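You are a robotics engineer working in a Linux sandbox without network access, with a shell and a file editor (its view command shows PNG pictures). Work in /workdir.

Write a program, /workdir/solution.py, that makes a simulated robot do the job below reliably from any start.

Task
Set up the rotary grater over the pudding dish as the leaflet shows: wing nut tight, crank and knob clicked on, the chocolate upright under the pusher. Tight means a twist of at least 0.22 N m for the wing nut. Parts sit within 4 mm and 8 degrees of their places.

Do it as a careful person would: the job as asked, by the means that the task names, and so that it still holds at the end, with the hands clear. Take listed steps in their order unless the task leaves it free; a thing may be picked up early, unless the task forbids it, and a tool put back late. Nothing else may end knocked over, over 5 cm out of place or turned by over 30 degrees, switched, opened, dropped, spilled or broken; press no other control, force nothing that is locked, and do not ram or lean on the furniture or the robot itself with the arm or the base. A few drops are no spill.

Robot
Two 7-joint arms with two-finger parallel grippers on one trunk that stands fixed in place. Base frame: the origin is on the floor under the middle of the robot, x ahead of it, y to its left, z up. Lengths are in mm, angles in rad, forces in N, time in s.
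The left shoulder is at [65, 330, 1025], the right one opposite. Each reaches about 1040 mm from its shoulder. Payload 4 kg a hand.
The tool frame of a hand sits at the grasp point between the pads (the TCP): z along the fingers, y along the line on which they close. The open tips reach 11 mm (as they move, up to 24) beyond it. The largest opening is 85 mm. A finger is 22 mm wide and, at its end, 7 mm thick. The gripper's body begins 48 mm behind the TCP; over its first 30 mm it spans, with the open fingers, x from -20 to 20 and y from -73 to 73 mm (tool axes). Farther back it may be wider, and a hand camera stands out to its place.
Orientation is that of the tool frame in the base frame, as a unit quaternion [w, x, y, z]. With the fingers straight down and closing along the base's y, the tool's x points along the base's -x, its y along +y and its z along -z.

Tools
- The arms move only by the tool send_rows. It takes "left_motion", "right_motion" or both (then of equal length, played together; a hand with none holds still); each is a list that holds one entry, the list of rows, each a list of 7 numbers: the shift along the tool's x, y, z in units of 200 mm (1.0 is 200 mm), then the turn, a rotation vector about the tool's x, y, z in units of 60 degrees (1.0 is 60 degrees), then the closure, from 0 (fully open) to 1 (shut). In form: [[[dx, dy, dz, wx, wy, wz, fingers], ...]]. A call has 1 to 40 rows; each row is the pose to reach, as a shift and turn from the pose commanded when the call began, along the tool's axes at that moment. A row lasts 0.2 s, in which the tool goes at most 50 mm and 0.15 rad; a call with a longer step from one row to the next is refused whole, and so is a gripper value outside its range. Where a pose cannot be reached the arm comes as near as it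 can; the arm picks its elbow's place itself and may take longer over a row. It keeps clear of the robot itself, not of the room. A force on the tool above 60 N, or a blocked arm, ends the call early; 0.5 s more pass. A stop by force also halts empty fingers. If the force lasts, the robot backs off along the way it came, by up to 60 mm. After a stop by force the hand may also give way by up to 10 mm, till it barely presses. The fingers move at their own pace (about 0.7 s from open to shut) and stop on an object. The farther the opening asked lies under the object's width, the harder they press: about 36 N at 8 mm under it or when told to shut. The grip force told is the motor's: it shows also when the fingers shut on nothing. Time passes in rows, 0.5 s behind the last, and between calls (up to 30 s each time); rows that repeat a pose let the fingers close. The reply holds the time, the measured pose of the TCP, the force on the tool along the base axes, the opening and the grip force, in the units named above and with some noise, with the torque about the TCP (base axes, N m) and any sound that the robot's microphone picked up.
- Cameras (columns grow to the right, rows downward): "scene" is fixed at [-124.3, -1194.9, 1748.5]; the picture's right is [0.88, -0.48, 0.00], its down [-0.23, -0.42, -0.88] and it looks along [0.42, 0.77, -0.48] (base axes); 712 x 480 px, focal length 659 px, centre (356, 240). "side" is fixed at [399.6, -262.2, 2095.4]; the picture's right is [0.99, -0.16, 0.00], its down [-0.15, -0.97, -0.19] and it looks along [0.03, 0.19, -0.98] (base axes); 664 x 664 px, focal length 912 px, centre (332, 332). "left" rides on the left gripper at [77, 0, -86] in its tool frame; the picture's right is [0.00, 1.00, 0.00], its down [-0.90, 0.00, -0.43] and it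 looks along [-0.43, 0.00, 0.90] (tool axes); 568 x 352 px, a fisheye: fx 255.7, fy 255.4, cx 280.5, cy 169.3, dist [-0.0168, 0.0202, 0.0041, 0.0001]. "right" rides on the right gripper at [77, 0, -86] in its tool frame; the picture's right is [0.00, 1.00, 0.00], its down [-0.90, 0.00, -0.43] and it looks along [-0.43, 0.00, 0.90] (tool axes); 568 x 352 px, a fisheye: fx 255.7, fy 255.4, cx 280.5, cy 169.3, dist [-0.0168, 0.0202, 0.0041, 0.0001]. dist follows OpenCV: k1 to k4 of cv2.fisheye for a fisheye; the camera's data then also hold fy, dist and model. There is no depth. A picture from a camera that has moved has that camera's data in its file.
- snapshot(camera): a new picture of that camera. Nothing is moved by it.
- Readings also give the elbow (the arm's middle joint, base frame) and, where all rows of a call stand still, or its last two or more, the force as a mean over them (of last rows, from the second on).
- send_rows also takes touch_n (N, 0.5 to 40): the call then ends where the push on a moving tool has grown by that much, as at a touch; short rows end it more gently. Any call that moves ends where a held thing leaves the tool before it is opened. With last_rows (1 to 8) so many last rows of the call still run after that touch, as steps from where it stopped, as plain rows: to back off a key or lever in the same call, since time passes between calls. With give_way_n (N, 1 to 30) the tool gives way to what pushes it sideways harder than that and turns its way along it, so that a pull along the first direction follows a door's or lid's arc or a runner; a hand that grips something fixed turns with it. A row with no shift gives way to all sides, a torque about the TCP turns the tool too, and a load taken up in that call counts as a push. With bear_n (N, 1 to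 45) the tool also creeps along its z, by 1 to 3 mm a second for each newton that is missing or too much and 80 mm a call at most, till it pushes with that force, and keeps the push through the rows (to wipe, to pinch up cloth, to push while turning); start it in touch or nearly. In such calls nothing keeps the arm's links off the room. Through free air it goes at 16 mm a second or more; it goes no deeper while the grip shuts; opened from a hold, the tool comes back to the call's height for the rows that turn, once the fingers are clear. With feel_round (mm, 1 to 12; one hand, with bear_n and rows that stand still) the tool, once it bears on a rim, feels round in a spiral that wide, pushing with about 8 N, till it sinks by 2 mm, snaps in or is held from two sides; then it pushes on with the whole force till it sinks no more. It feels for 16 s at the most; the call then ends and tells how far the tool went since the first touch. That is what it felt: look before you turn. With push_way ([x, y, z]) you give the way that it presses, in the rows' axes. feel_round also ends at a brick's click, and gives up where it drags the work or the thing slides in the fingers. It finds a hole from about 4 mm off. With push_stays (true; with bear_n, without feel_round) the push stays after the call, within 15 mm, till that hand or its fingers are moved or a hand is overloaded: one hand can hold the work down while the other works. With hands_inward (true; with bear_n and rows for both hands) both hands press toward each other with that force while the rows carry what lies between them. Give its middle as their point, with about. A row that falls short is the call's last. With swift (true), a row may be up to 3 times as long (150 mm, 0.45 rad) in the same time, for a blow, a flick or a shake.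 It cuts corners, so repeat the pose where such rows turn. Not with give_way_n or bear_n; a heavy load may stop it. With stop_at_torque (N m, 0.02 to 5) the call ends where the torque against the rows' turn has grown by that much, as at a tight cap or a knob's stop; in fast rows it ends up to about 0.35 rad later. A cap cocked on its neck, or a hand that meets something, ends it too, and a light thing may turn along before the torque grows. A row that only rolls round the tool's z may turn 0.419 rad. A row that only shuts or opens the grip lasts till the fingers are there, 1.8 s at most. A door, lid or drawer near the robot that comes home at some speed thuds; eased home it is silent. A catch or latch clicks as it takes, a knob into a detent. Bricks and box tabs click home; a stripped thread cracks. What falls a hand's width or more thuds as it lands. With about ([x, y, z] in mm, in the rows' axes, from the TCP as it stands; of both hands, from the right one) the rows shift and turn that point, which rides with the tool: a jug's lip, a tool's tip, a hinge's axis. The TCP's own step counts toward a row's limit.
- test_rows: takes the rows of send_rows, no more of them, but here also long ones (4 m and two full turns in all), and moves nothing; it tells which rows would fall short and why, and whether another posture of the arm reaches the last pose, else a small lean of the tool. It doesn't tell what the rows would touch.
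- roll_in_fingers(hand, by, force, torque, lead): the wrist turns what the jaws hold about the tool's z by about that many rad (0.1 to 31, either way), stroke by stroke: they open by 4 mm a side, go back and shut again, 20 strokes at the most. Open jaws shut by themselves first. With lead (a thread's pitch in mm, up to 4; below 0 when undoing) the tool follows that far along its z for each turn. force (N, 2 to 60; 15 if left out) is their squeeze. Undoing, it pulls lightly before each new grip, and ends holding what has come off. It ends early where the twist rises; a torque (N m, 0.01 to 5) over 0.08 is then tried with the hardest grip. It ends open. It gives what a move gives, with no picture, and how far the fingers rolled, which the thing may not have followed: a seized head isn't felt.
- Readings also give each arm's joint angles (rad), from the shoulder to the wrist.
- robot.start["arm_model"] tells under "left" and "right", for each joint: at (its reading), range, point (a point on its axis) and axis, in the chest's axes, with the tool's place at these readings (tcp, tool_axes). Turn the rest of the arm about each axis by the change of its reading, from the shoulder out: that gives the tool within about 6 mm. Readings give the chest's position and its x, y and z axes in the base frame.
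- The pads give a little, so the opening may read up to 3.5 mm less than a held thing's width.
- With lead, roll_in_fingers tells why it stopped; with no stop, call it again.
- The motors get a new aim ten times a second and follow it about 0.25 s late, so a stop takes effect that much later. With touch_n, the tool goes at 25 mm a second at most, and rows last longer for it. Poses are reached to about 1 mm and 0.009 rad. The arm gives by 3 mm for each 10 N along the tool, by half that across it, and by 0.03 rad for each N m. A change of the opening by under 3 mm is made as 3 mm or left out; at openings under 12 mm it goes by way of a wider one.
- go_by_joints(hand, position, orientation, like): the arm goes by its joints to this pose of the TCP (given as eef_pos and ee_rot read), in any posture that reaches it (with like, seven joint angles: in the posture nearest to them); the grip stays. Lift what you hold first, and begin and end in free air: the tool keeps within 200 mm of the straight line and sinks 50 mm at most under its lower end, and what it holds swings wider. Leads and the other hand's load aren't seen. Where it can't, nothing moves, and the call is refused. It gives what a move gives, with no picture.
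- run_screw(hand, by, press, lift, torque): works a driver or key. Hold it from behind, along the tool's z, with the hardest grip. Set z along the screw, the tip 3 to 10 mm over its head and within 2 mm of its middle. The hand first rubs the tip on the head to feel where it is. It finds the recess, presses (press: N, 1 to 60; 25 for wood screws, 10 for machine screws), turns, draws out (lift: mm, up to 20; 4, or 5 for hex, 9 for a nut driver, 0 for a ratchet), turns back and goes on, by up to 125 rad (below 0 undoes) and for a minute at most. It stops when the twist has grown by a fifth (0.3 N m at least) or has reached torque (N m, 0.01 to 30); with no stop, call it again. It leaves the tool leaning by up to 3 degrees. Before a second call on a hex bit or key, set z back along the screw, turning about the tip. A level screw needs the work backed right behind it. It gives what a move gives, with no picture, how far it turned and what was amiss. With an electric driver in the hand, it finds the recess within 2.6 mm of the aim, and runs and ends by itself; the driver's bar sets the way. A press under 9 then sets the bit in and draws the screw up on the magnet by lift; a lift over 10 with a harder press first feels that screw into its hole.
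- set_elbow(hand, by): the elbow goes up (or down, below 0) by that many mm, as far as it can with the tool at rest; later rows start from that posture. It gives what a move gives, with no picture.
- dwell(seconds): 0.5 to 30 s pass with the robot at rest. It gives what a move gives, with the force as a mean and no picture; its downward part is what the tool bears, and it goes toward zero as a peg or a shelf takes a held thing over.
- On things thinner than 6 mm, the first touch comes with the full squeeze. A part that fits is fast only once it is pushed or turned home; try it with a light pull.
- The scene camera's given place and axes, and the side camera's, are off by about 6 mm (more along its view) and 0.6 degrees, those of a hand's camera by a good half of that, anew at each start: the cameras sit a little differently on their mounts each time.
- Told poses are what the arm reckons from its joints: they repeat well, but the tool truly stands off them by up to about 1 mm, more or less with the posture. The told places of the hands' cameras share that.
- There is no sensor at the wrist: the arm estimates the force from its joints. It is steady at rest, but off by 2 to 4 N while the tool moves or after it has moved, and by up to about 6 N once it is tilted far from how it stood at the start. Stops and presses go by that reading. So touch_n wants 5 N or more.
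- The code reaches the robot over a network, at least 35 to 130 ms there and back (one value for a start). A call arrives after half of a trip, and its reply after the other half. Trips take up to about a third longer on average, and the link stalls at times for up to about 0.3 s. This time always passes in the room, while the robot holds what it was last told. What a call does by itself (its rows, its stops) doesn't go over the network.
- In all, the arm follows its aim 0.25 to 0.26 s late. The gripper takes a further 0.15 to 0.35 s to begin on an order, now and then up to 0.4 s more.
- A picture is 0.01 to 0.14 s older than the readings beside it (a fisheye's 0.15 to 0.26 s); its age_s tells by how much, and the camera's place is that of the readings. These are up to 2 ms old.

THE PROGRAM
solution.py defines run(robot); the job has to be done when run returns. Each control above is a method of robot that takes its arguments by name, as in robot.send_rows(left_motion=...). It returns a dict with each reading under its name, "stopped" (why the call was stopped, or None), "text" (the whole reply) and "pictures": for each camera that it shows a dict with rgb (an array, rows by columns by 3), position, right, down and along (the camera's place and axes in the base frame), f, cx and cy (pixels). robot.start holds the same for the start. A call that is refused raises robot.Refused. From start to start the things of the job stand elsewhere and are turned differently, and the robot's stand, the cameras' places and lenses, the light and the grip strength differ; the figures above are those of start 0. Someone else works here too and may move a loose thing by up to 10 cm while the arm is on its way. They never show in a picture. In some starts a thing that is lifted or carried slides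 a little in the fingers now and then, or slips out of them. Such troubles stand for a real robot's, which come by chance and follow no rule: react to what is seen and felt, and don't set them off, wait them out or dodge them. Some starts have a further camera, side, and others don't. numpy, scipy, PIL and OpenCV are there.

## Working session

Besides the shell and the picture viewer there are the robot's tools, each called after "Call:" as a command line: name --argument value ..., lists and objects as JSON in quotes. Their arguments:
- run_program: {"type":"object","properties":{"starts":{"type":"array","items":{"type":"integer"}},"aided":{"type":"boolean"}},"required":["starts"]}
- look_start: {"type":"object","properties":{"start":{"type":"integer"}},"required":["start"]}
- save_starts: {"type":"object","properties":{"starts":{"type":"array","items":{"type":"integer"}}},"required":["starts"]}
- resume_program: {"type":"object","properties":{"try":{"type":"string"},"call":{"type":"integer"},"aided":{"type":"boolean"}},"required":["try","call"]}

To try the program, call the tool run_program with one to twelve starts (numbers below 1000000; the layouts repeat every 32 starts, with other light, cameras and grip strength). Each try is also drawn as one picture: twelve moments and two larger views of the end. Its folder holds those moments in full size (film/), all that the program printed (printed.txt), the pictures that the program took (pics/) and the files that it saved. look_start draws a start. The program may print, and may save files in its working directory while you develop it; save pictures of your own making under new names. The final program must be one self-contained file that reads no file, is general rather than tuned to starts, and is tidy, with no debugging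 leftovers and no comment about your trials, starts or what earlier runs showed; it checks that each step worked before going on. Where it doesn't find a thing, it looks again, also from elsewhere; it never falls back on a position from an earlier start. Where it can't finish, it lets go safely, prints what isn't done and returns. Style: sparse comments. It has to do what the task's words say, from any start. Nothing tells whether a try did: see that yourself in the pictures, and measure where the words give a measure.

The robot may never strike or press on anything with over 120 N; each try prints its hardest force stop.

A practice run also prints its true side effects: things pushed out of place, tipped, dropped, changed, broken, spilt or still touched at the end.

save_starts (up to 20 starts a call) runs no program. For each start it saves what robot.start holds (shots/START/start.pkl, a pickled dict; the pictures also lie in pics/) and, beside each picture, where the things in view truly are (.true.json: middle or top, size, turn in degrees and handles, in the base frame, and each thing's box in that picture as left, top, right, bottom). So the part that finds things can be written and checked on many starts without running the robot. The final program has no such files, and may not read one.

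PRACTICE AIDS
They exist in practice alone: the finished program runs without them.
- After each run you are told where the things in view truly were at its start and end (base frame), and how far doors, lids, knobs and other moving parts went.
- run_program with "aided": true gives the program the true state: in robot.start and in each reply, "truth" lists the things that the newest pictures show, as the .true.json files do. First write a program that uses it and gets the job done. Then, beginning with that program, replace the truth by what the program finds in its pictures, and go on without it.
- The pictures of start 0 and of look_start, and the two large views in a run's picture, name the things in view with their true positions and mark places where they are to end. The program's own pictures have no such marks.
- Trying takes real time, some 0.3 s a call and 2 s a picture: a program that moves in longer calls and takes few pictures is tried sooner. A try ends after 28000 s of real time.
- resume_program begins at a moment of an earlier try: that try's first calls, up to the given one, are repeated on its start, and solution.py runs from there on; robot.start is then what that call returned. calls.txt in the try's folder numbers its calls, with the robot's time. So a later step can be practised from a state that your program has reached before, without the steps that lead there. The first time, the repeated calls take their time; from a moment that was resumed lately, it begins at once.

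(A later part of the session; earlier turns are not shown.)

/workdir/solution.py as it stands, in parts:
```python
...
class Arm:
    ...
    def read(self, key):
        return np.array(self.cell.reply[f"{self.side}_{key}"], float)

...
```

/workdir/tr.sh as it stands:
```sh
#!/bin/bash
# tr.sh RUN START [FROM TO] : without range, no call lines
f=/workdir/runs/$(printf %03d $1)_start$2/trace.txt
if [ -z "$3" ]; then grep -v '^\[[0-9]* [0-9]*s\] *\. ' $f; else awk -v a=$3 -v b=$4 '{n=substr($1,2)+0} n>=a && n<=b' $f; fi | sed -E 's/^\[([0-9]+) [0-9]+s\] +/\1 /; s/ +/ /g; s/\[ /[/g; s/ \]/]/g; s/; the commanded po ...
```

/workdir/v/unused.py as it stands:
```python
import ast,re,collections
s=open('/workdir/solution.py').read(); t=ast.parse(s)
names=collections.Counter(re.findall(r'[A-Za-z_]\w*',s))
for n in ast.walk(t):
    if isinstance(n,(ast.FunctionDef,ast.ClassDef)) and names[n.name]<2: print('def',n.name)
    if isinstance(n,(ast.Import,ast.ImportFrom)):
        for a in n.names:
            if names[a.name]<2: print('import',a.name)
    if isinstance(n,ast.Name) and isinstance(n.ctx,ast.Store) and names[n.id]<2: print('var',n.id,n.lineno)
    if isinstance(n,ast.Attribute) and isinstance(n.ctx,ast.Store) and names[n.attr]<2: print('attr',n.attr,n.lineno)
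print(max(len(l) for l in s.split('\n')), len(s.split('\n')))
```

Call:
run_program --starts '[1,9,11,14,18,2,7,13]' --aided true

```text
start 1: the program ran to its end; ended at 1439 s after 769 calls; force stops 0; side effects: none; picture: runs/045_start1/film.png
truly, at the start (base frame, mm): grater base middle [531.0, -82.0, 927.0], turned -91.0 degrees; grater housing middle [563.0, 81.0, 965.0], turned 48.0 degrees; thick washer middle [477.0, -281.0, 904.0], turned -147.0 degrees; pudding dish middle [702.0, 102.0, 918.0], turned -101.0 degrees; grater drum middle [664.0, -49.0, 929.0], turned -90.0 degrees; grater hopper middle [645.0, -147.0, 920.0], turned 70.0 degrees; chocolate chunk middle [674.0, -219.0, 915.0], turned -178.0 degrees; grater pusher middle [728.0, -201.0, 928.0], turned 89.0 degrees; wing nut middle [471.0, 58.0, 909.0], turned 73.0 degrees; grater crank middle [584.0, -249.0, 915.0], turned 64.0 degrees; crank knob middle [422.0, -60.0, 912.0], turned 93.0 degrees; drum rest middle [663.0, -46.0, 906.0], turned -81.0 degrees; small burner cap middle [619.0, -502.0, 931.0], turned -90.0 degrees; oven mode dial middle [385.0, -479.0, 808.0], turned to 0.0 degrees (shut 0.0, open 270.0); small burner crown middle [619.0, -502.0, 923.0], turned -90.0 degrees; pan support middle [619.0, -502.0, 931.0], turned -90.0 degrees
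truly, at the end (base frame, mm): grater base middle [530.0, -82.0, 927.0], turned -92.0 degrees; grater housing middle [523.0, -114.0, 983.0], turned -92.0 degrees; thick washer middle [487.0, -111.0, 929.0], turned -161.0 degrees; pudding dish middle [546.0, -45.0, 927.0], turned 169.0 degrees; grater drum middle [545.0, -114.0, 1007.0], turned -81.0 degrees; grater hopper middle [545.0, -112.0, 1057.0], turned 89.0 degrees; chocolate chunk middle [546.0, -113.0, 1045.0], turned -179.0 degrees; grater pusher middle [546.0, -113.0, 1088.0], turned 89.0 degrees; wing nut middle [487.0, -111.0, 942.0], turned 26.0 degrees; grater crank middle [543.0, -161.0, 983.0], turned -165.0 degrees; crank knob middle [542.0, -173.0, 956.0], turned 178.0 degrees; fridge door middle [361.0, 481.0, 1262.0], turned to 0.0 degrees (shut 0.0, open 112.0)
truly, parts that move: oven mode dial turns from 0 (shut) to 270 (open) degrees: 0 at the start, 0 to 0 on the way, 0 at the end; front left knob turns from 0 (shut) to 160 (open) degrees: 0 at the start, 0 to 0 on the way, 0 at the end; fridge door turns from 0 (shut) to 112 (open) degrees: 0 at the start, 0 to 0 on the way, 0 at the end; top left drawer unit drawer slides from 0 (shut) to 470 (open) mm: 0 at the start, 0 to 0 on the way, 0 at the end; back left knob turns from 0 (shut) to 160 (open) degrees: 0 at the start, 0 to 0 on the way, 0 at the end; second left drawer unit drawer slides from 0 (shut) to 470 (open) mm: 0 at the start, 0 to 0 on the way, 0 at the end
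trying again: the nut was let fall
trying again: the crank can't be seen where expected
trying again: the pusher was let fall
the grater is set up
summary set_down:hopper DROP:nut find_missing turns6.22 find_missing choc[-2.9 -1.4  7.9] set_down:hopper set_down:chocolate choc[-0.9  1.1 -2.3] DROP:pusher
calls 769 real 1157 loose set()

start 9: the program ran to its end; ended at 1832 s after 865 calls; force stops 0; side effects: none; picture: runs/045_start9/film.png
truly, at the start (base frame, mm): grater base middle [520.0, -47.0, 927.0], turned -88.0 degrees; grater housing middle [450.0, 159.0, 965.0], turned -90.0 degrees; thick washer middle [432.0, 75.0, 904.0], turned 27.0 degrees; pudding dish middle [630.0, 165.0, 918.0], turned -178.0 degrees; grater drum middle [645.0, 59.0, 929.0], turned -102.0 degrees; grater hopper middle [409.0, -179.0, 920.0], turned 169.0 degrees; chocolate chunk middle [669.0, -80.0, 915.0], turned -85.0 degrees; grater pusher middle [626.0, -174.0, 928.0], turned 109.0 degrees; wing nut middle [527.0, -244.0, 909.0], turned -107.0 degrees; grater crank middle [597.0, -247.0, 915.0], turned -140.0 degrees; crank knob middle [493.0, -189.0, 918.0], turned -101.0 degrees; small burner cap middle [569.0, -452.0, 931.0], turned -90.0 degrees; small burner crown middle [569.0, -452.0, 923.0], turned -90.0 degrees; pan support middle [569.0, -452.0, 931.0], turned -90.0 degrees; front left knob middle [443.0, -524.0, 921.0], turned to 0.0 degrees (shut 0.0, open 160.0); drum rest middle [645.0, 62.0, 906.0], turned -93.0 degrees
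truly, at the end (base frame, mm): grater base middle [519.0, -48.0, 927.0], turned -88.0 degrees; grater housing middle [514.0, -81.0, 983.0], turned -87.0 degrees; thick washer middle [478.0, -80.0, 929.0], turned -44.0 degrees; pudding dish middle [534.0, -10.0, 927.0], turned 27.0 degrees; grater drum middle [536.0, -78.0, 1007.0], turned 2.0 degrees; grater hopper middle [536.0, -76.0, 1057.0], turned 93.0 degrees; chocolate chunk middle [537.0, -76.0, 1045.0], turned -87.0 degrees; grater pusher middle [534.0, -76.0, 1088.0], turned 93.0 degrees; wing nut middle [478.0, -80.0, 942.0], turned -147.0 degrees; grater crank middle [538.0, -125.0, 984.0], turned -171.0 degrees; crank knob middle [538.0, -137.0, 956.0], turned -178.0 degrees; fridge door middle [311.0, 531.0, 1262.0], turned to 0.0 degrees (shut 0.0, open 112.0); oven mode dial middle [335.0, -429.0, 808.0], turned to 0.0 degrees (shut 0.0, open 270.0); front left knob middle [443.0, -524.0, 921.0], turned to 0.0 degrees (shut 0.0, open 160.0)
truly, parts that move: front left knob turns from 0 (shut) to 160 (open) degrees: 0 at the start, 0 to 0 on the way, 0 at the end; oven mode dial turns from 0 (shut) to 270 (open) degrees: 0 at the start, 0 to 0 on the way, 0 at the end; top left drawer unit drawer slides from 0 (shut) to 470 (open) mm: 0 at the start, 0 to 0 on the way, 0 at the end; fridge door turns from 0 (shut) to 112 (open) degrees: 0 at the start, 0 to 0 on the way, 0 at the end; second left drawer unit drawer slides from 0 (shut) to 470 (open) mm: 0 at the start, 0 to 0 on the way, 0 at the end; back left knob turns from 0 (shut) to 160 (open) degrees: 0 at the start, 0 to 0 on the way, 0 at the end
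trying again: the washer was let fall
trying again: the nut was let fall
trying again: the crank was let fall
trying again: the pusher lies otherwise than thought
trying again: the crank has slipped out of the fingers
trying again: the knob was let fall
trying again: the knob has slipped out of the fingers
the grater is set up
summary DROP:washer find_missing DROP:nut turns6.19 DROP:crank find_missing set_down:pusher set_down:pusher set_down:knob set_down:crank find_missing DROP:knob find_missing find_missing choc[-2.  -1.   0.8]
calls 865 real 1512 loose set()

start 11: the program ran to its end; ended at 1534 s after 786 calls; force stops 0; side effects: none; picture: runs/045_start11/film.png
truly, at the start (base frame, mm): grater base middle [487.0, 20.0, 927.0], turned -89.0 degrees; grater housing middle [392.0, 191.0, 965.0], turned -164.0 degrees; thick washer middle [674.0, 123.0, 904.0], turned -155.0 degrees; pudding dish middle [662.0, 211.0, 918.0], turned -166.0 degrees; grater drum middle [658.0, 40.0, 929.0], turned -64.0 degrees; grater hopper middle [461.0, -177.0, 920.0], turned -97.0 degrees; chocolate chunk middle [559.0, -149.0, 915.0], turned 116.0 degrees; grater pusher middle [642.0, -129.0, 928.0], turned 104.0 degrees; wing nut middle [406.0, -153.0, 909.0], turned 86.0 degrees; grater crank middle [601.0, -199.0, 915.0], turned -178.0 degrees; crank knob middle [585.0, -73.0, 912.0], turned 90.0 degrees; drum rest middle [656.0, 42.0, 906.0], turned -56.0 degrees; small burner cap middle [569.0, -402.0, 931.0], turned -90.0 degrees; small burner crown middle [569.0, -402.0, 923.0], turned -90.0 degrees; pan support middle [569.0, -402.0, 931.0], turned -90.0 degrees
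truly, at the end (base frame, mm): grater base middle [485.0, 20.0, 927.0], turned -90.0 degrees; grater housing middle [479.0, -12.0, 983.0], turned -90.0 degrees; thick washer middle [444.0, -11.0, 929.0], turned 149.0 degrees; pudding dish middle [500.0, 57.0, 927.0], turned 60.0 degrees; grater drum middle [501.0, -10.0, 1007.0], turned -179.0 degrees; grater hopper middle [501.0, -9.0, 1057.0], turned -89.0 degrees; chocolate chunk middle [502.0, -11.0, 1044.0], turned -179.0 degrees; grater pusher middle [503.0, -9.0, 1087.0], turned 91.0 degrees; wing nut middle [443.0, -11.0, 942.0], turned 28.0 degrees; grater crank middle [501.0, -58.0, 984.0], turned -12.0 degrees; crank knob middle [502.0, -70.0, 956.0], turned 1.0 degrees; fridge door middle [311.0, 581.0, 1262.0], turned to 0.0 degrees (shut 0.0, open 112.0); oven mode dial middle [335.0, -379.0, 808.0], turned to 0.0 degrees (shut 0.0, open 270.0); front left knob middle [443.0, -474.0, 921.0], turned to 0.0 degrees (shut 0.0, open 160.0); back left knob middle [443.0, -527.0, 921.0], turned to 0.0 degrees (shut 0.0, open 160.0)
truly, parts that move: oven mode dial turns from 0 (shut) to 270 (open) degrees: 0 at the start, 0 to 0 on the way, 0 at the end; front left knob turns from 0 (shut) to 160 (open) degrees: 0 at the start, 0 to 0 on the way, 0 at the end; back left knob turns from 0 (shut) to 160 (open) degrees: 0 at the start, 0 to 0 on the way, 0 at the end; top left drawer unit drawer slides from 0 (shut) to 470 (open) mm: 0 at the start, 0 to 0 on the way, 0 at the end; fridge door turns from 0 (shut) to 112 (open) degrees: 0 at the start, 0 to 0 on the way, 0 at the end; second left drawer unit drawer slides from 0 (shut) to 470 (open) mm: 0 at the start, 0 to 0 on the way, 0 at the end
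trying again: the housing was let fall
trying again: the washer was let fall
trying again: the wing nut isn't tight yet
trying again: the crank was let fall
trying again: the chocolate can't be seen where expected
the grater is set up
summary DROP:housing find_missing DROP:washer find_missing set_down:washer turns6.22 DROP:crank find_missing find_missing choc[-0.   1.   0.3]
calls 786 real 1211 loose set()

start 14: the program ran to its end; ended at 1232 s after 664 calls; force stops 0; side effects: none; picture: runs/045_start14/film.png
truly, at the start (base frame, mm): grater base middle [528.0, 22.0, 927.0], turned -90.0 degrees; grater housing middle [518.0, 180.0, 965.0], turned 114.0 degrees; thick washer middle [629.0, -105.0, 904.0], turned 132.0 degrees; pudding dish middle [635.0, 204.0, 918.0], turned -85.0 degrees; grater drum middle [676.0, 92.0, 929.0], turned -107.0 degrees; grater hopper middle [467.0, -145.0, 920.0], turned 152.0 degrees; chocolate chunk middle [692.0, 8.0, 915.0], turned -20.0 degrees; grater pusher middle [693.0, -196.0, 928.0], turned 49.0 degrees; wing nut middle [431.0, -32.0, 909.0], turned -163.0 degrees; grater crank middle [553.0, -144.0, 915.0], turned 52.0 degrees; crank knob middle [627.0, -28.0, 912.0], turned -75.0 degrees; front left knob middle [493.0, -474.0, 921.0], turned to 0.0 degrees (shut 0.0, open 160.0); small burner cap middle [619.0, -402.0, 931.0], turned -90.0 degrees; drum rest middle [676.0, 95.0, 906.0], turned -99.0 degrees; small burner crown middle [619.0, -402.0, 923.0], turned -90.0 degrees; pan support middle [619.0, -402.0, 931.0], turned -90.0 degrees
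truly, at the end (base frame, mm): grater base middle [527.0, 21.0, 927.0], turned -90.0 degrees; grater housing middle [521.0, -12.0, 983.0], turned -90.0 degrees; thick washer middle [486.0, -9.0, 929.0], turned 100.0 degrees; pudding dish middle [543.0, 58.0, 927.0], turned 124.0 degrees; grater drum middle [543.0, -10.0, 1007.0], turned -1.0 degrees; grater hopper middle [543.0, -9.0, 1057.0], turned 90.0 degrees; chocolate chunk middle [541.0, -9.0, 1045.0], turned 0.0 degrees; grater pusher middle [541.0, -8.0, 1088.0], turned 90.0 degrees; wing nut middle [485.0, -9.0, 942.0], turned 174.0 degrees; grater crank middle [544.0, -58.0, 984.0], turned -9.0 degrees; crank knob middle [545.0, -70.0, 956.0], turned 179.0 degrees; fridge door middle [361.0, 581.0, 1262.0], turned to 0.0 degrees (shut 0.0, open 112.0); oven mode dial middle [385.0, -379.0, 808.0], turned to 0.0 degrees (shut 0.0, open 270.0); front left knob middle [493.0, -474.0, 921.0], turned to 0.0 degrees (shut 0.0, open 160.0)
truly, parts that move: front left knob turns from 0 (shut) to 160 (open) degrees: 0 at the start, 0 to 0 on the way, 0 at the end; oven mode dial turns from 0 (shut) to 270 (open) degrees: 0 at the start, 0 to 0 on the way, 0 at the end; back left knob turns from 0 (shut) to 160 (open) degrees: 0 at the start, 0 to 0 on the way, 0 at the end; fridge door turns from 0 (shut) to 112 (open) degrees: 0 at the start, 0 to 0 on the way, 0 at the end; top left drawer unit drawer slides from 0 (shut) to 470 (open) mm: 0 at the start, 0 to 0 on the way, 0 at the end; second left drawer unit drawer slides from 0 (shut) to 470 (open) mm: 0 at the start, 0 to 0 on the way, 0 at the end
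trying again: the nut was let fall
the grater is set up
summary set_down:knob DROP:nut turns6.17 choc[-1.8 -1.8  6.1] set_down:hopper set_down:chocolate choc[ 1.  -3.   0.7]
calls 664 real 960 loose set()

start 18: the program ran to its end; ended at 1254 s after 634 calls; force stops 0; side effects: none; picture: runs/045_start18/film.png
truly, at the start (base frame, mm): grater base middle [599.0, -82.0, 927.0], turned -90.0 degrees; grater housing middle [548.0, 92.0, 965.0], turned -133.0 degrees; thick washer middle [723.0, -146.0, 904.0], turned -3.0 degrees; pudding dish middle [768.0, 111.0, 918.0], turned 82.0 degrees; grater drum middle [670.0, 77.0, 929.0], turned -96.0 degrees; grater hopper middle [732.0, -301.0, 920.0], turned 74.0 degrees; chocolate chunk middle [784.0, -232.0, 915.0], turned 59.0 degrees; grater pusher middle [488.0, -278.0, 928.0], turned -106.0 degrees; wing nut middle [585.0, -218.0, 909.0], turned 154.0 degrees; grater crank middle [658.0, -290.0, 915.0], turned 64.0 degrees; crank knob middle [637.0, -225.0, 912.0], turned 176.0 degrees; fridge door middle [411.0, 481.0, 1262.0], turned to 0.0 degrees (shut 0.0, open 112.0); oven mode dial middle [435.0, -479.0, 808.0], turned to 0.0 degrees (shut 0.0, open 270.0)
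truly, at the end (base frame, mm): grater base middle [595.0, -83.0, 927.0], turned -91.0 degrees; grater housing middle [588.0, -115.0, 983.0], turned -91.0 degrees; thick washer middle [553.0, -111.0, 929.0], turned -96.0 degrees; pudding dish middle [612.0, -46.0, 927.0], turned -18.0 degrees; grater drum middle [610.0, -114.0, 1007.0], turned -2.0 degrees; grater hopper middle [610.0, -113.0, 1057.0], turned 89.0 degrees; chocolate chunk middle [613.0, -112.0, 1044.0], turned 90.0 degrees; grater pusher middle [612.0, -114.0, 1087.0], turned -91.0 degrees; wing nut middle [553.0, -112.0, 942.0], turned 30.0 degrees; grater crank middle [610.0, -161.0, 983.0], turned -2.0 degrees; crank knob middle [611.0, -173.0, 956.0], turned -1.0 degrees; fridge door middle [411.0, 481.0, 1262.0], turned to 0.0 degrees (shut 0.0, open 112.0)
truly, parts that move: fridge door turns from 0 (shut) to 112 (open) degrees: 0 at the start, 0 to 0 on the way, 0 at the end; oven mode dial turns from 0 (shut) to 270 (open) degrees: 0 at the start, 0 to 0 on the way, 0 at the end; front left knob turns from 0 (shut) to 160 (open) degrees: 0 at the start, 0 to 0 on the way, 0 at the end; top left drawer unit drawer slides from 0 (shut) to 470 (open) mm: 0 at the start, 0 to 0 on the way, 0 at the end; second left drawer unit drawer slides from 0 (shut) to 470 (open) mm: 0 at the start, 0 to 0 on the way, 0 at the end; back left knob turns from 0 (shut) to 160 (open) degrees: 0 at the start, 0 to 0 on the way, 0 at the end
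trying again: the washer was let fall
trying again: the knob was let fall
the grater is set up
summary DROP:washer set_down:knob turns6.19 set_down:drum DROP:knob find_missing choc[-1.5  1.5  0.6]
calls 634 real 1036 loose set()

start 2: the program ran to its end; ended at 437 s after 182 calls; force stops 0; side effects: none; picture: runs/045_start2/film.png
truly, at the start (base frame, mm): grater base middle [549.0, 18.0, 927.0], turned -90.0 degrees; grater housing middle [498.0, 187.0, 965.0], turned 140.0 degrees; thick washer middle [434.0, -8.0, 904.0], turned -149.0 degrees; pudding dish middle [606.0, 202.0, 918.0], turned -70.0 degrees; grater drum middle [692.0, 93.0, 929.0], turned -112.0 degrees; grater hopper middle [709.0, -66.0, 920.0], turned 108.0 degrees; chocolate chunk middle [675.0, 0.0, 915.0], turned 171.0 degrees; grater pusher middle [710.0, -169.0, 928.0], turned -167.0 degrees; wing nut middle [639.0, -97.0, 909.0], turned 87.0 degrees; grater crank middle [560.0, -171.0, 915.0], turned 49.0 degrees; crank knob middle [439.0, -96.0, 912.0], turned -74.0 degrees
truly, at the end (base frame, mm): grater base middle [549.0, 18.0, 927.0], turned -90.0 degrees; grater housing middle [483.0, 90.0, 948.0], turned -98.0 degrees; thick washer middle [434.0, -8.0, 904.0], turned -149.0 degrees; pudding dish middle [606.0, 202.0, 918.0], turned -70.0 degrees; grater drum middle [692.0, 93.0, 929.0], turned -112.0 degrees; grater hopper middle [709.0, -66.0, 920.0], turned 108.0 degrees; chocolate chunk middle [675.0, 0.0, 915.0], turned 171.0 degrees; grater pusher middle [710.0, -169.0, 928.0], turned -167.0 degrees; wing nut middle [639.0, -97.0, 909.0], turned 87.0 degrees; grater crank middle [560.0, -171.0, 915.0], turned 49.0 degrees;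 crank knob middle [439.0, -96.0, 912.0], turned -74.0 degrees; fridge door middle [361.0, 581.0, 1262.0], turned to 0.0 degrees (shut 0.0, open 112.0); oven mode dial middle [385.0, -379.0, 808.0], turned to 0.0 degrees (shut 0.0, open 270.0); front left knob middle [493.0, -474.0, 921.0], turned to 0.0 degrees (shut 0.0, open 160.0)
truly, parts that move: oven mode dial turns from 0 (shut) to 270 (open) degrees: 0 at the start, 0 to 0 on the way, 0 at the end; front left knob turns from 0 (shut) to 160 (open) degrees: 0 at the start, 0 to 0 on the way, 0 at the end; top left drawer unit drawer slides from 0 (shut) to 470 (open) mm: 0 at the start, 0 to 0 on the way, 0 at the end; fridge door turns from 0 (shut) to 112 (open) degrees: 0 at the start, 0 to 0 on the way, 0 at the end; back left knob turns from 0 (shut) to 160 (open) degrees: 0 at the start, 0 to 0 on the way, 0 at the end; second left drawer unit drawer slides from 0 (shut) to 470 (open) mm: 0 at the start, 0 to 0 on the way, 0 at the end
trying again: the housing was let fall
giving up: can't find the housing
not done: the housing isn't mounted; the washer isn't mounted; the nut isn't mounted; the dish isn't mounted; the drum isn't mounted; the crank isn't mounted; the knob isn't mounted; the hopper isn't mounted; the chocolate isn't mounted; the pusher isn't mounted; the wing nut isn't tight
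summary DROP:housing find_missing
calls 182 real 494 loose {'housing', 'drum', 'chocolate', 'hopper', 'washer', 'knob', 'pusher', 'nut', 'crank', 'dish'}

start 7: the program ran to its end; ended at 1465 s after 732 calls; force stops 0; side effects: none; picture: runs/045_start7/film.png
truly, at the start (base frame, mm): grater base middle [536.0, 57.0, 927.0], turned -84.0 degrees; grater housing middle [561.0, 246.0, 965.0], turned 72.0 degrees; thick washer middle [418.0, 14.0, 904.0], turned -152.0 degrees; pudding dish middle [678.0, 249.0, 918.0], turned -95.0 degrees; grater drum middle [687.0, 137.0, 929.0], turned -87.0 degrees; grater hopper middle [663.0, -107.0, 920.0], turned -106.0 degrees; chocolate chunk middle [649.0, -28.0, 915.0], turned 9.0 degrees; grater pusher middle [701.0, -40.0, 928.0], turned 138.0 degrees; wing nut middle [658.0, 25.0, 909.0], turned -156.0 degrees; grater crank middle [541.0, -107.0, 915.0], turned -142.0 degrees; crank knob middle [552.0, -173.0, 912.0], turned 86.0 degrees; small burner cap middle [619.0, -352.0, 931.0], turned -90.0 degrees; small burner crown middle [619.0, -352.0, 923.0], turned -90.0 degrees; front left knob middle [493.0, -424.0, 921.0], turned to 0.0 degrees (shut 0.0, open 160.0); pan support middle [619.0, -352.0, 931.0], turned -90.0 degrees; drum rest middle [686.0, 140.0, 906.0], turned -79.0 degrees
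truly, at the end (base frame, mm): grater base middle [535.0, 56.0, 927.0], turned -84.0 degrees; grater housing middle [532.0, 24.0, 983.0], turned -84.0 degrees; thick washer middle [497.0, 22.0, 929.0], turned -9.0 degrees; pudding dish middle [546.0, 95.0, 927.0], turned 145.0 degrees; grater drum middle [554.0, 27.0, 1007.0], turned -4.0 degrees; grater hopper middle [554.0, 28.0, 1057.0], turned -84.0 degrees; chocolate chunk middle [551.0, 27.0, 1045.0], turned 6.0 degrees; grater pusher middle [554.0, 28.0, 1088.0], turned 96.0 degrees; wing nut middle [496.0, 22.0, 942.0], turned 8.0 degrees; grater crank middle [560.0, -20.0, 983.0], turned -3.0 degrees; crank knob middle [561.0, -32.0, 956.0], turned -175.0 degrees; fridge door middle [361.0, 631.0, 1262.0], turned to 0.0 degrees (shut 0.0, open 112.0); oven mode dial middle [385.0, -329.0, 808.0], turned to 0.0 degrees (shut 0.0, open 270.0); front left knob middle [493.0, -424.0, 921.0], turned to 0.0 degrees (shut 0.0, open 160.0); back left knob middle [493.0, -477.0, 921.0], turned to 0.0 degrees (shut 0.0, open 160.0)
truly, parts that move: front left knob turns from 0 (shut) to 160 (open) degrees: 0 at the start, 0 to 0 on the way, 0 at the end; oven mode dial turns from 0 (shut) to 270 (open) degrees: 0 at the start, 0 to 0 on the way, 0 at the end; top left drawer unit drawer slides from 0 (shut) to 470 (open) mm: 0 at the start, 0 to 0 on the way, 0 at the end; back left knob turns from 0 (shut) to 160 (open) degrees: 0 at the start, 0 to 0 on the way, 0 at the end; fridge door turns from 0 (shut) to 112 (open) degrees: 0 at the start, 0 to 0 on the way, 0 at the end; second left drawer unit drawer slides from 0 (shut) to 470 (open) mm: 0 at the start, 0 to 0 on the way, 0 at the end
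trying again: the fingers have missed the nut
trying again: the nut was let fall
trying again: the hopper was let fall
the grater is set up
summary set_down:chocolate set_down:pusher set_down:nut find_missing set_down:nut DROP:nut find_missing turns6.28 set_down:knob DROP:hopper choc[ 0.5 -2.5  0.6]
calls 732 real 1165 loose set()

start 13: the program ran to its end; ended at 1509 s after 769 calls; force stops 0; side effects: none; picture: runs/045_start13/film.png
truly, at the start (base frame, mm): grater base middle [499.0, 18.0, 927.0], turned -90.0 degrees; grater housing middle [474.0, 184.0, 965.0], turned -146.0 degrees; thick washer middle [615.0, 1.0, 904.0], turned 94.0 degrees; pudding dish middle [635.0, 208.0, 918.0], turned -90.0 degrees; grater drum middle [612.0, 106.0, 929.0], turned -103.0 degrees; grater hopper middle [558.0, -125.0, 920.0], turned 176.0 degrees; chocolate chunk middle [681.0, 135.0, 915.0], turned 13.0 degrees; grater pusher middle [656.0, -119.0, 928.0], turned 114.0 degrees; wing nut middle [557.0, 223.0, 909.0], turned -97.0 degrees; grater crank middle [464.0, -190.0, 915.0], turned 90.0 degrees; crank knob middle [513.0, -209.0, 912.0], turned 137.0 degrees; fridge door middle [311.0, 581.0, 1262.0], turned to 0.0 degrees (shut 0.0, open 112.0); small burner cap middle [569.0, -402.0, 931.0], turned -90.0 degrees; small burner crown middle [569.0, -402.0, 923.0], turned -90.0 degrees; pan support middle [569.0, -402.0, 931.0], turned -90.0 degrees; front left knob middle [443.0, -474.0, 921.0], turned to 0.0 degrees (shut 0.0, open 160.0)
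truly, at the end (base frame, mm): grater base middle [499.0, 17.0, 927.0], turned -89.0 degrees; grater housing middle [493.0, -15.0, 983.0], turned -89.0 degrees; thick washer middle [457.0, -14.0, 929.0], turned -8.0 degrees; pudding dish middle [514.0, 55.0, 927.0], turned 150.0 degrees; grater drum middle [515.0, -13.0, 1007.0], turned 0.0 degrees; grater hopper middle [514.0, -12.0, 1057.0], turned -90.0 degrees; chocolate chunk middle [512.0, -12.0, 1045.0], turned 1.0 degrees; grater pusher middle [513.0, -13.0, 1088.0], turned 90.0 degrees; wing nut middle [457.0, -14.0, 942.0], turned -147.0 degrees; grater crank middle [515.0, -61.0, 984.0], turned -161.0 degrees; crank knob middle [514.0, -73.0, 956.0], turned -180.0 degrees; fridge door middle [311.0, 581.0, 1262.0], turned to 0.0 degrees (shut 0.0, open 112.0); oven mode dial middle [335.0, -379.0, 808.0], turned to 0.0 degrees (shut 0.0, open 270.0); front left knob middle [443.0, -474.0, 921.0], turned to 0.0 degrees (shut 0.0, open 160.0); back left knob middle [443.0, -527.0, 921.0], turned to 0.0 degrees (shut 0.0, open 160.0)
truly, parts that move: fridge door turns from 0 (shut) to 112 (open) degrees: 0 at the start, 0 to 0 on the way, 0 at the end; front left knob turns from 0 (shut) to 160 (open) degrees: 0 at the start, 0 to 0 on the way, 0 at the end; oven mode dial turns from 0 (shut) to 270 (open) degrees: 0 at the start, 0 to 0 on the way, 0 at the end; back left knob turns from 0 (shut) to 160 (open) degrees: 0 at the start, 0 to 0 on the way, 0 at the end; top left drawer unit drawer slides from 0 (shut) to 470 (open) mm: 0 at the start, 0 to 0 on the way, 0 at the end; second left drawer unit drawer slides from 0 (shut) to 470 (open) mm: 0 at the start, 0 to 0 on the way, 0 at the end
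trying again: the housing was let fall
trying again: the nut can't be seen where expected
trying again: the nut was let fall
trying again: the wing nut isn't tight yet
trying again: the knob can't be seen where expected
the grater is set up
summary DROP:housing find_missing set_down:drum find_missing DROP:nut find_missing turns6.16 find_missing choc[-1.5 -2.5 -0.3]
calls 769 real 1204 loose set()
```

```bash
cd /workdir && ls && cat mk.sh && ls runs | tail -20 && ls runs/045_start2
```

```text
crop.py
dev.py
dev_tail.py
dry.py
dryt.py
e1.py
ed.py
exp_carry.py
exp_drop.py
exp_fall.py
exp_look.py
lay.py
m1.py
m2.py
m3.py
m4.py
m5.py
mk.sh
mkp.sh
mont.py
p1.py
p10.py
p11.py
p12.py
p13.py
p14.py
p15.py
p16.py
p2.py
p3.py
p4.py
p5.py
p6.py
p7.py
p8.py
p9.py
pics
plib.py
py
runs
shots
simw.py
solution.py
src
src_031
src_032
src_035
src_037
src_038
src_040
src_043
start0
stress.py
tr.sh
v
xlib.py
#!/bin/sh
# mk.sh [final | RUNDIR CALL]
cd /workdir
if [ "$1" = final ]; then cat src/[a-z]_*.py > solution.py; exit; fi
cat src/[a-z]_*.py dev_tail.py > solution.py
if [ -n "$1" ]; then echo "RESUME = ('$1', $2)" >> solution.py; fi
043_start76
043_start77
043_start78
043_start79
044_start1
044_start11
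044_start14
044_start18
044_start20
044_start3
044_start6
044_start9
045_start1
045_start11
045_start13
045_start14
045_start18
045_start2
045_start7
045_start9
calls.txt
film
film.png
log.pkl
pics
printed.txt
q.pkl
solution.py
steps.pkl
trace.txt
```

```bash
cd /workdir && cat runs/045_start2/printed.txt | tail -30; ./tr.sh 045 2 | head -60; ls runs/045_start2/pics runs/045_start2/film
```

```text
trying again: the housing was let fall
giving up: can't find the housing
not done: the housing isn't mounted; the washer isn't mounted; the nut isn't mounted; the dish isn't mounted; the drum isn't mounted; the crank isn't mounted; the knob isn't mounted; the hopper isn't mounted; the chocolate isn't mounted; the pusher isn't mounted; the wing nut isn't tight
summary DROP:housing find_missing
calls 182 real 494 loose {'housing', 'drum', 'chocolate', 'hopper', 'washer', 'knob', 'pusher', 'nut', 'crank', 'dish'}
runs/045_start2/film:
00_0s.png
01_17s.png
02_35s.png
03_54s.png
04_73s.png
05_116s.png
06_148s.png
07_175s.png
08_226s.png
09_292s.png
10_366s.png
11_437s.png

runs/045_start2/pics:
000_left.json
000_left.png
000_right.json
000_right.png
000_scene.json
000_scene.png
000_side.json
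000_side.png
012_left.json
012_left.png
015_left.json
015_left.png
019_left.json
019_left.png
038_right.json
038_right.png
042_right.json
042_right.png
046_right.json
046_right.png
049_right.json
049_right.png
053_right.json
053_right.png
057_right.json
057_right.png
071_left.json
071_left.png
102_left.json
102_left.png
110_left.json
110_left.png
117_left.json
117_left.png
124_left.json
124_left.png
135_right.json
135_right.png
138_right.json
138_right.png
145_right.json
145_right.png
154_right.json
154_right.png
160_right.json
160_right.png
164_right.json
164_right.png
170_right.json
170_right.png
176_right.json
176_right.png
181_right.json
181_right.png
190_left.json
190_left.png
193_left.json
193_left.png
200_left.json
200_left.png
205_left.json
205_left.png
208_left.json
208_left.png
211_left.json
211_left.pnggrep: /workdir/runs/037_start2/trace.txt: No such file or directory
```

View /workdir/runs/045_start2/film.png

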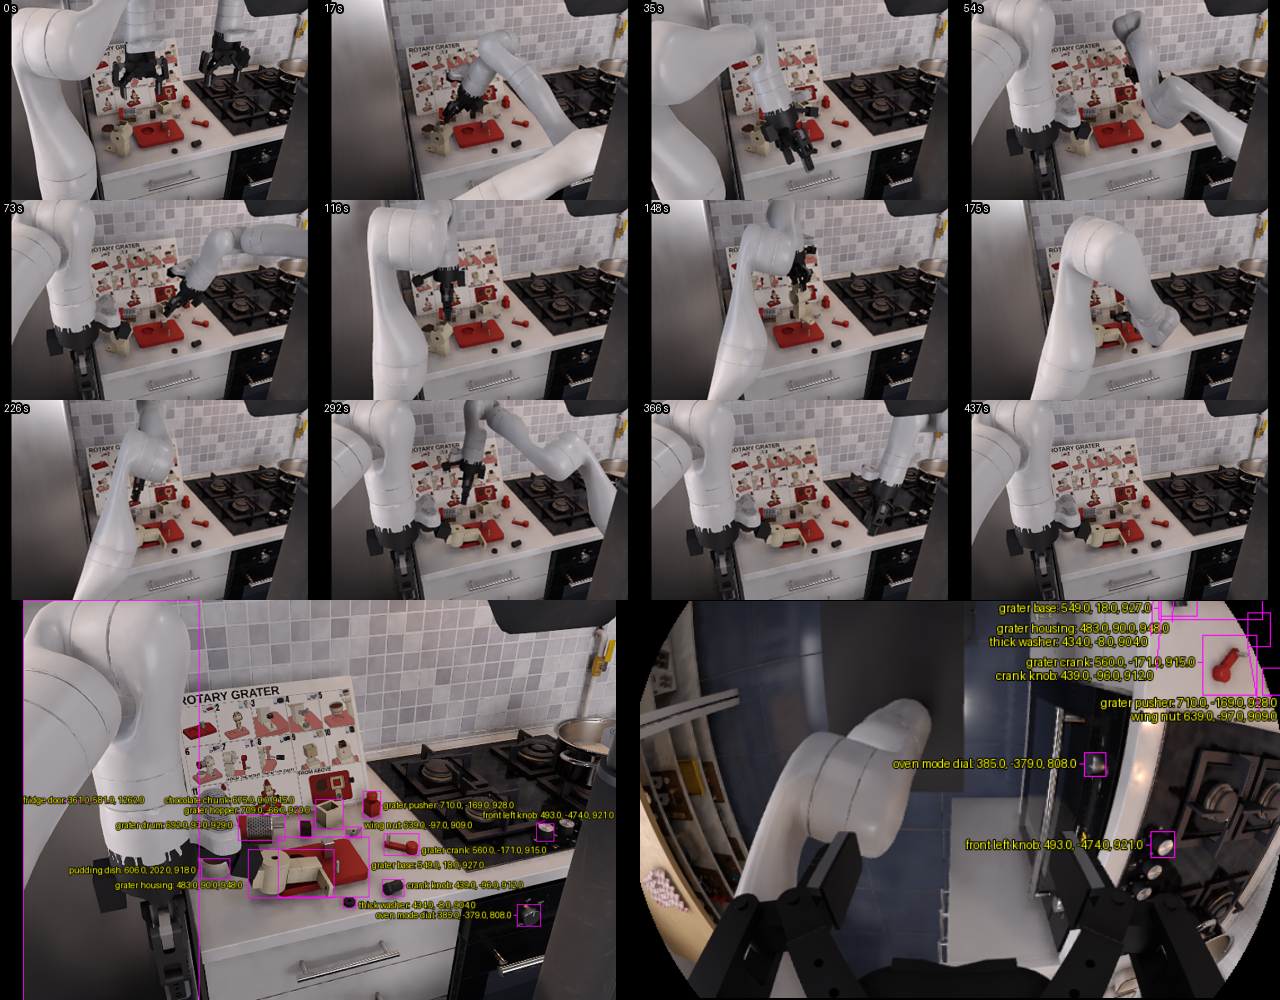

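```bash
cd /workdir && ./mk.sh final && ./py v/unused.py; wc solution.py; grep -n "truth\|open(\|pickle\|RESUME" solution.py | head; cp -r src src_046; ./py -c "import ast;ast.parse(open('solution.py').read());print('ok')"
```

```text
import numpy
def __add__
146 2434
  2433  15002 117009 solution.py
ok
```

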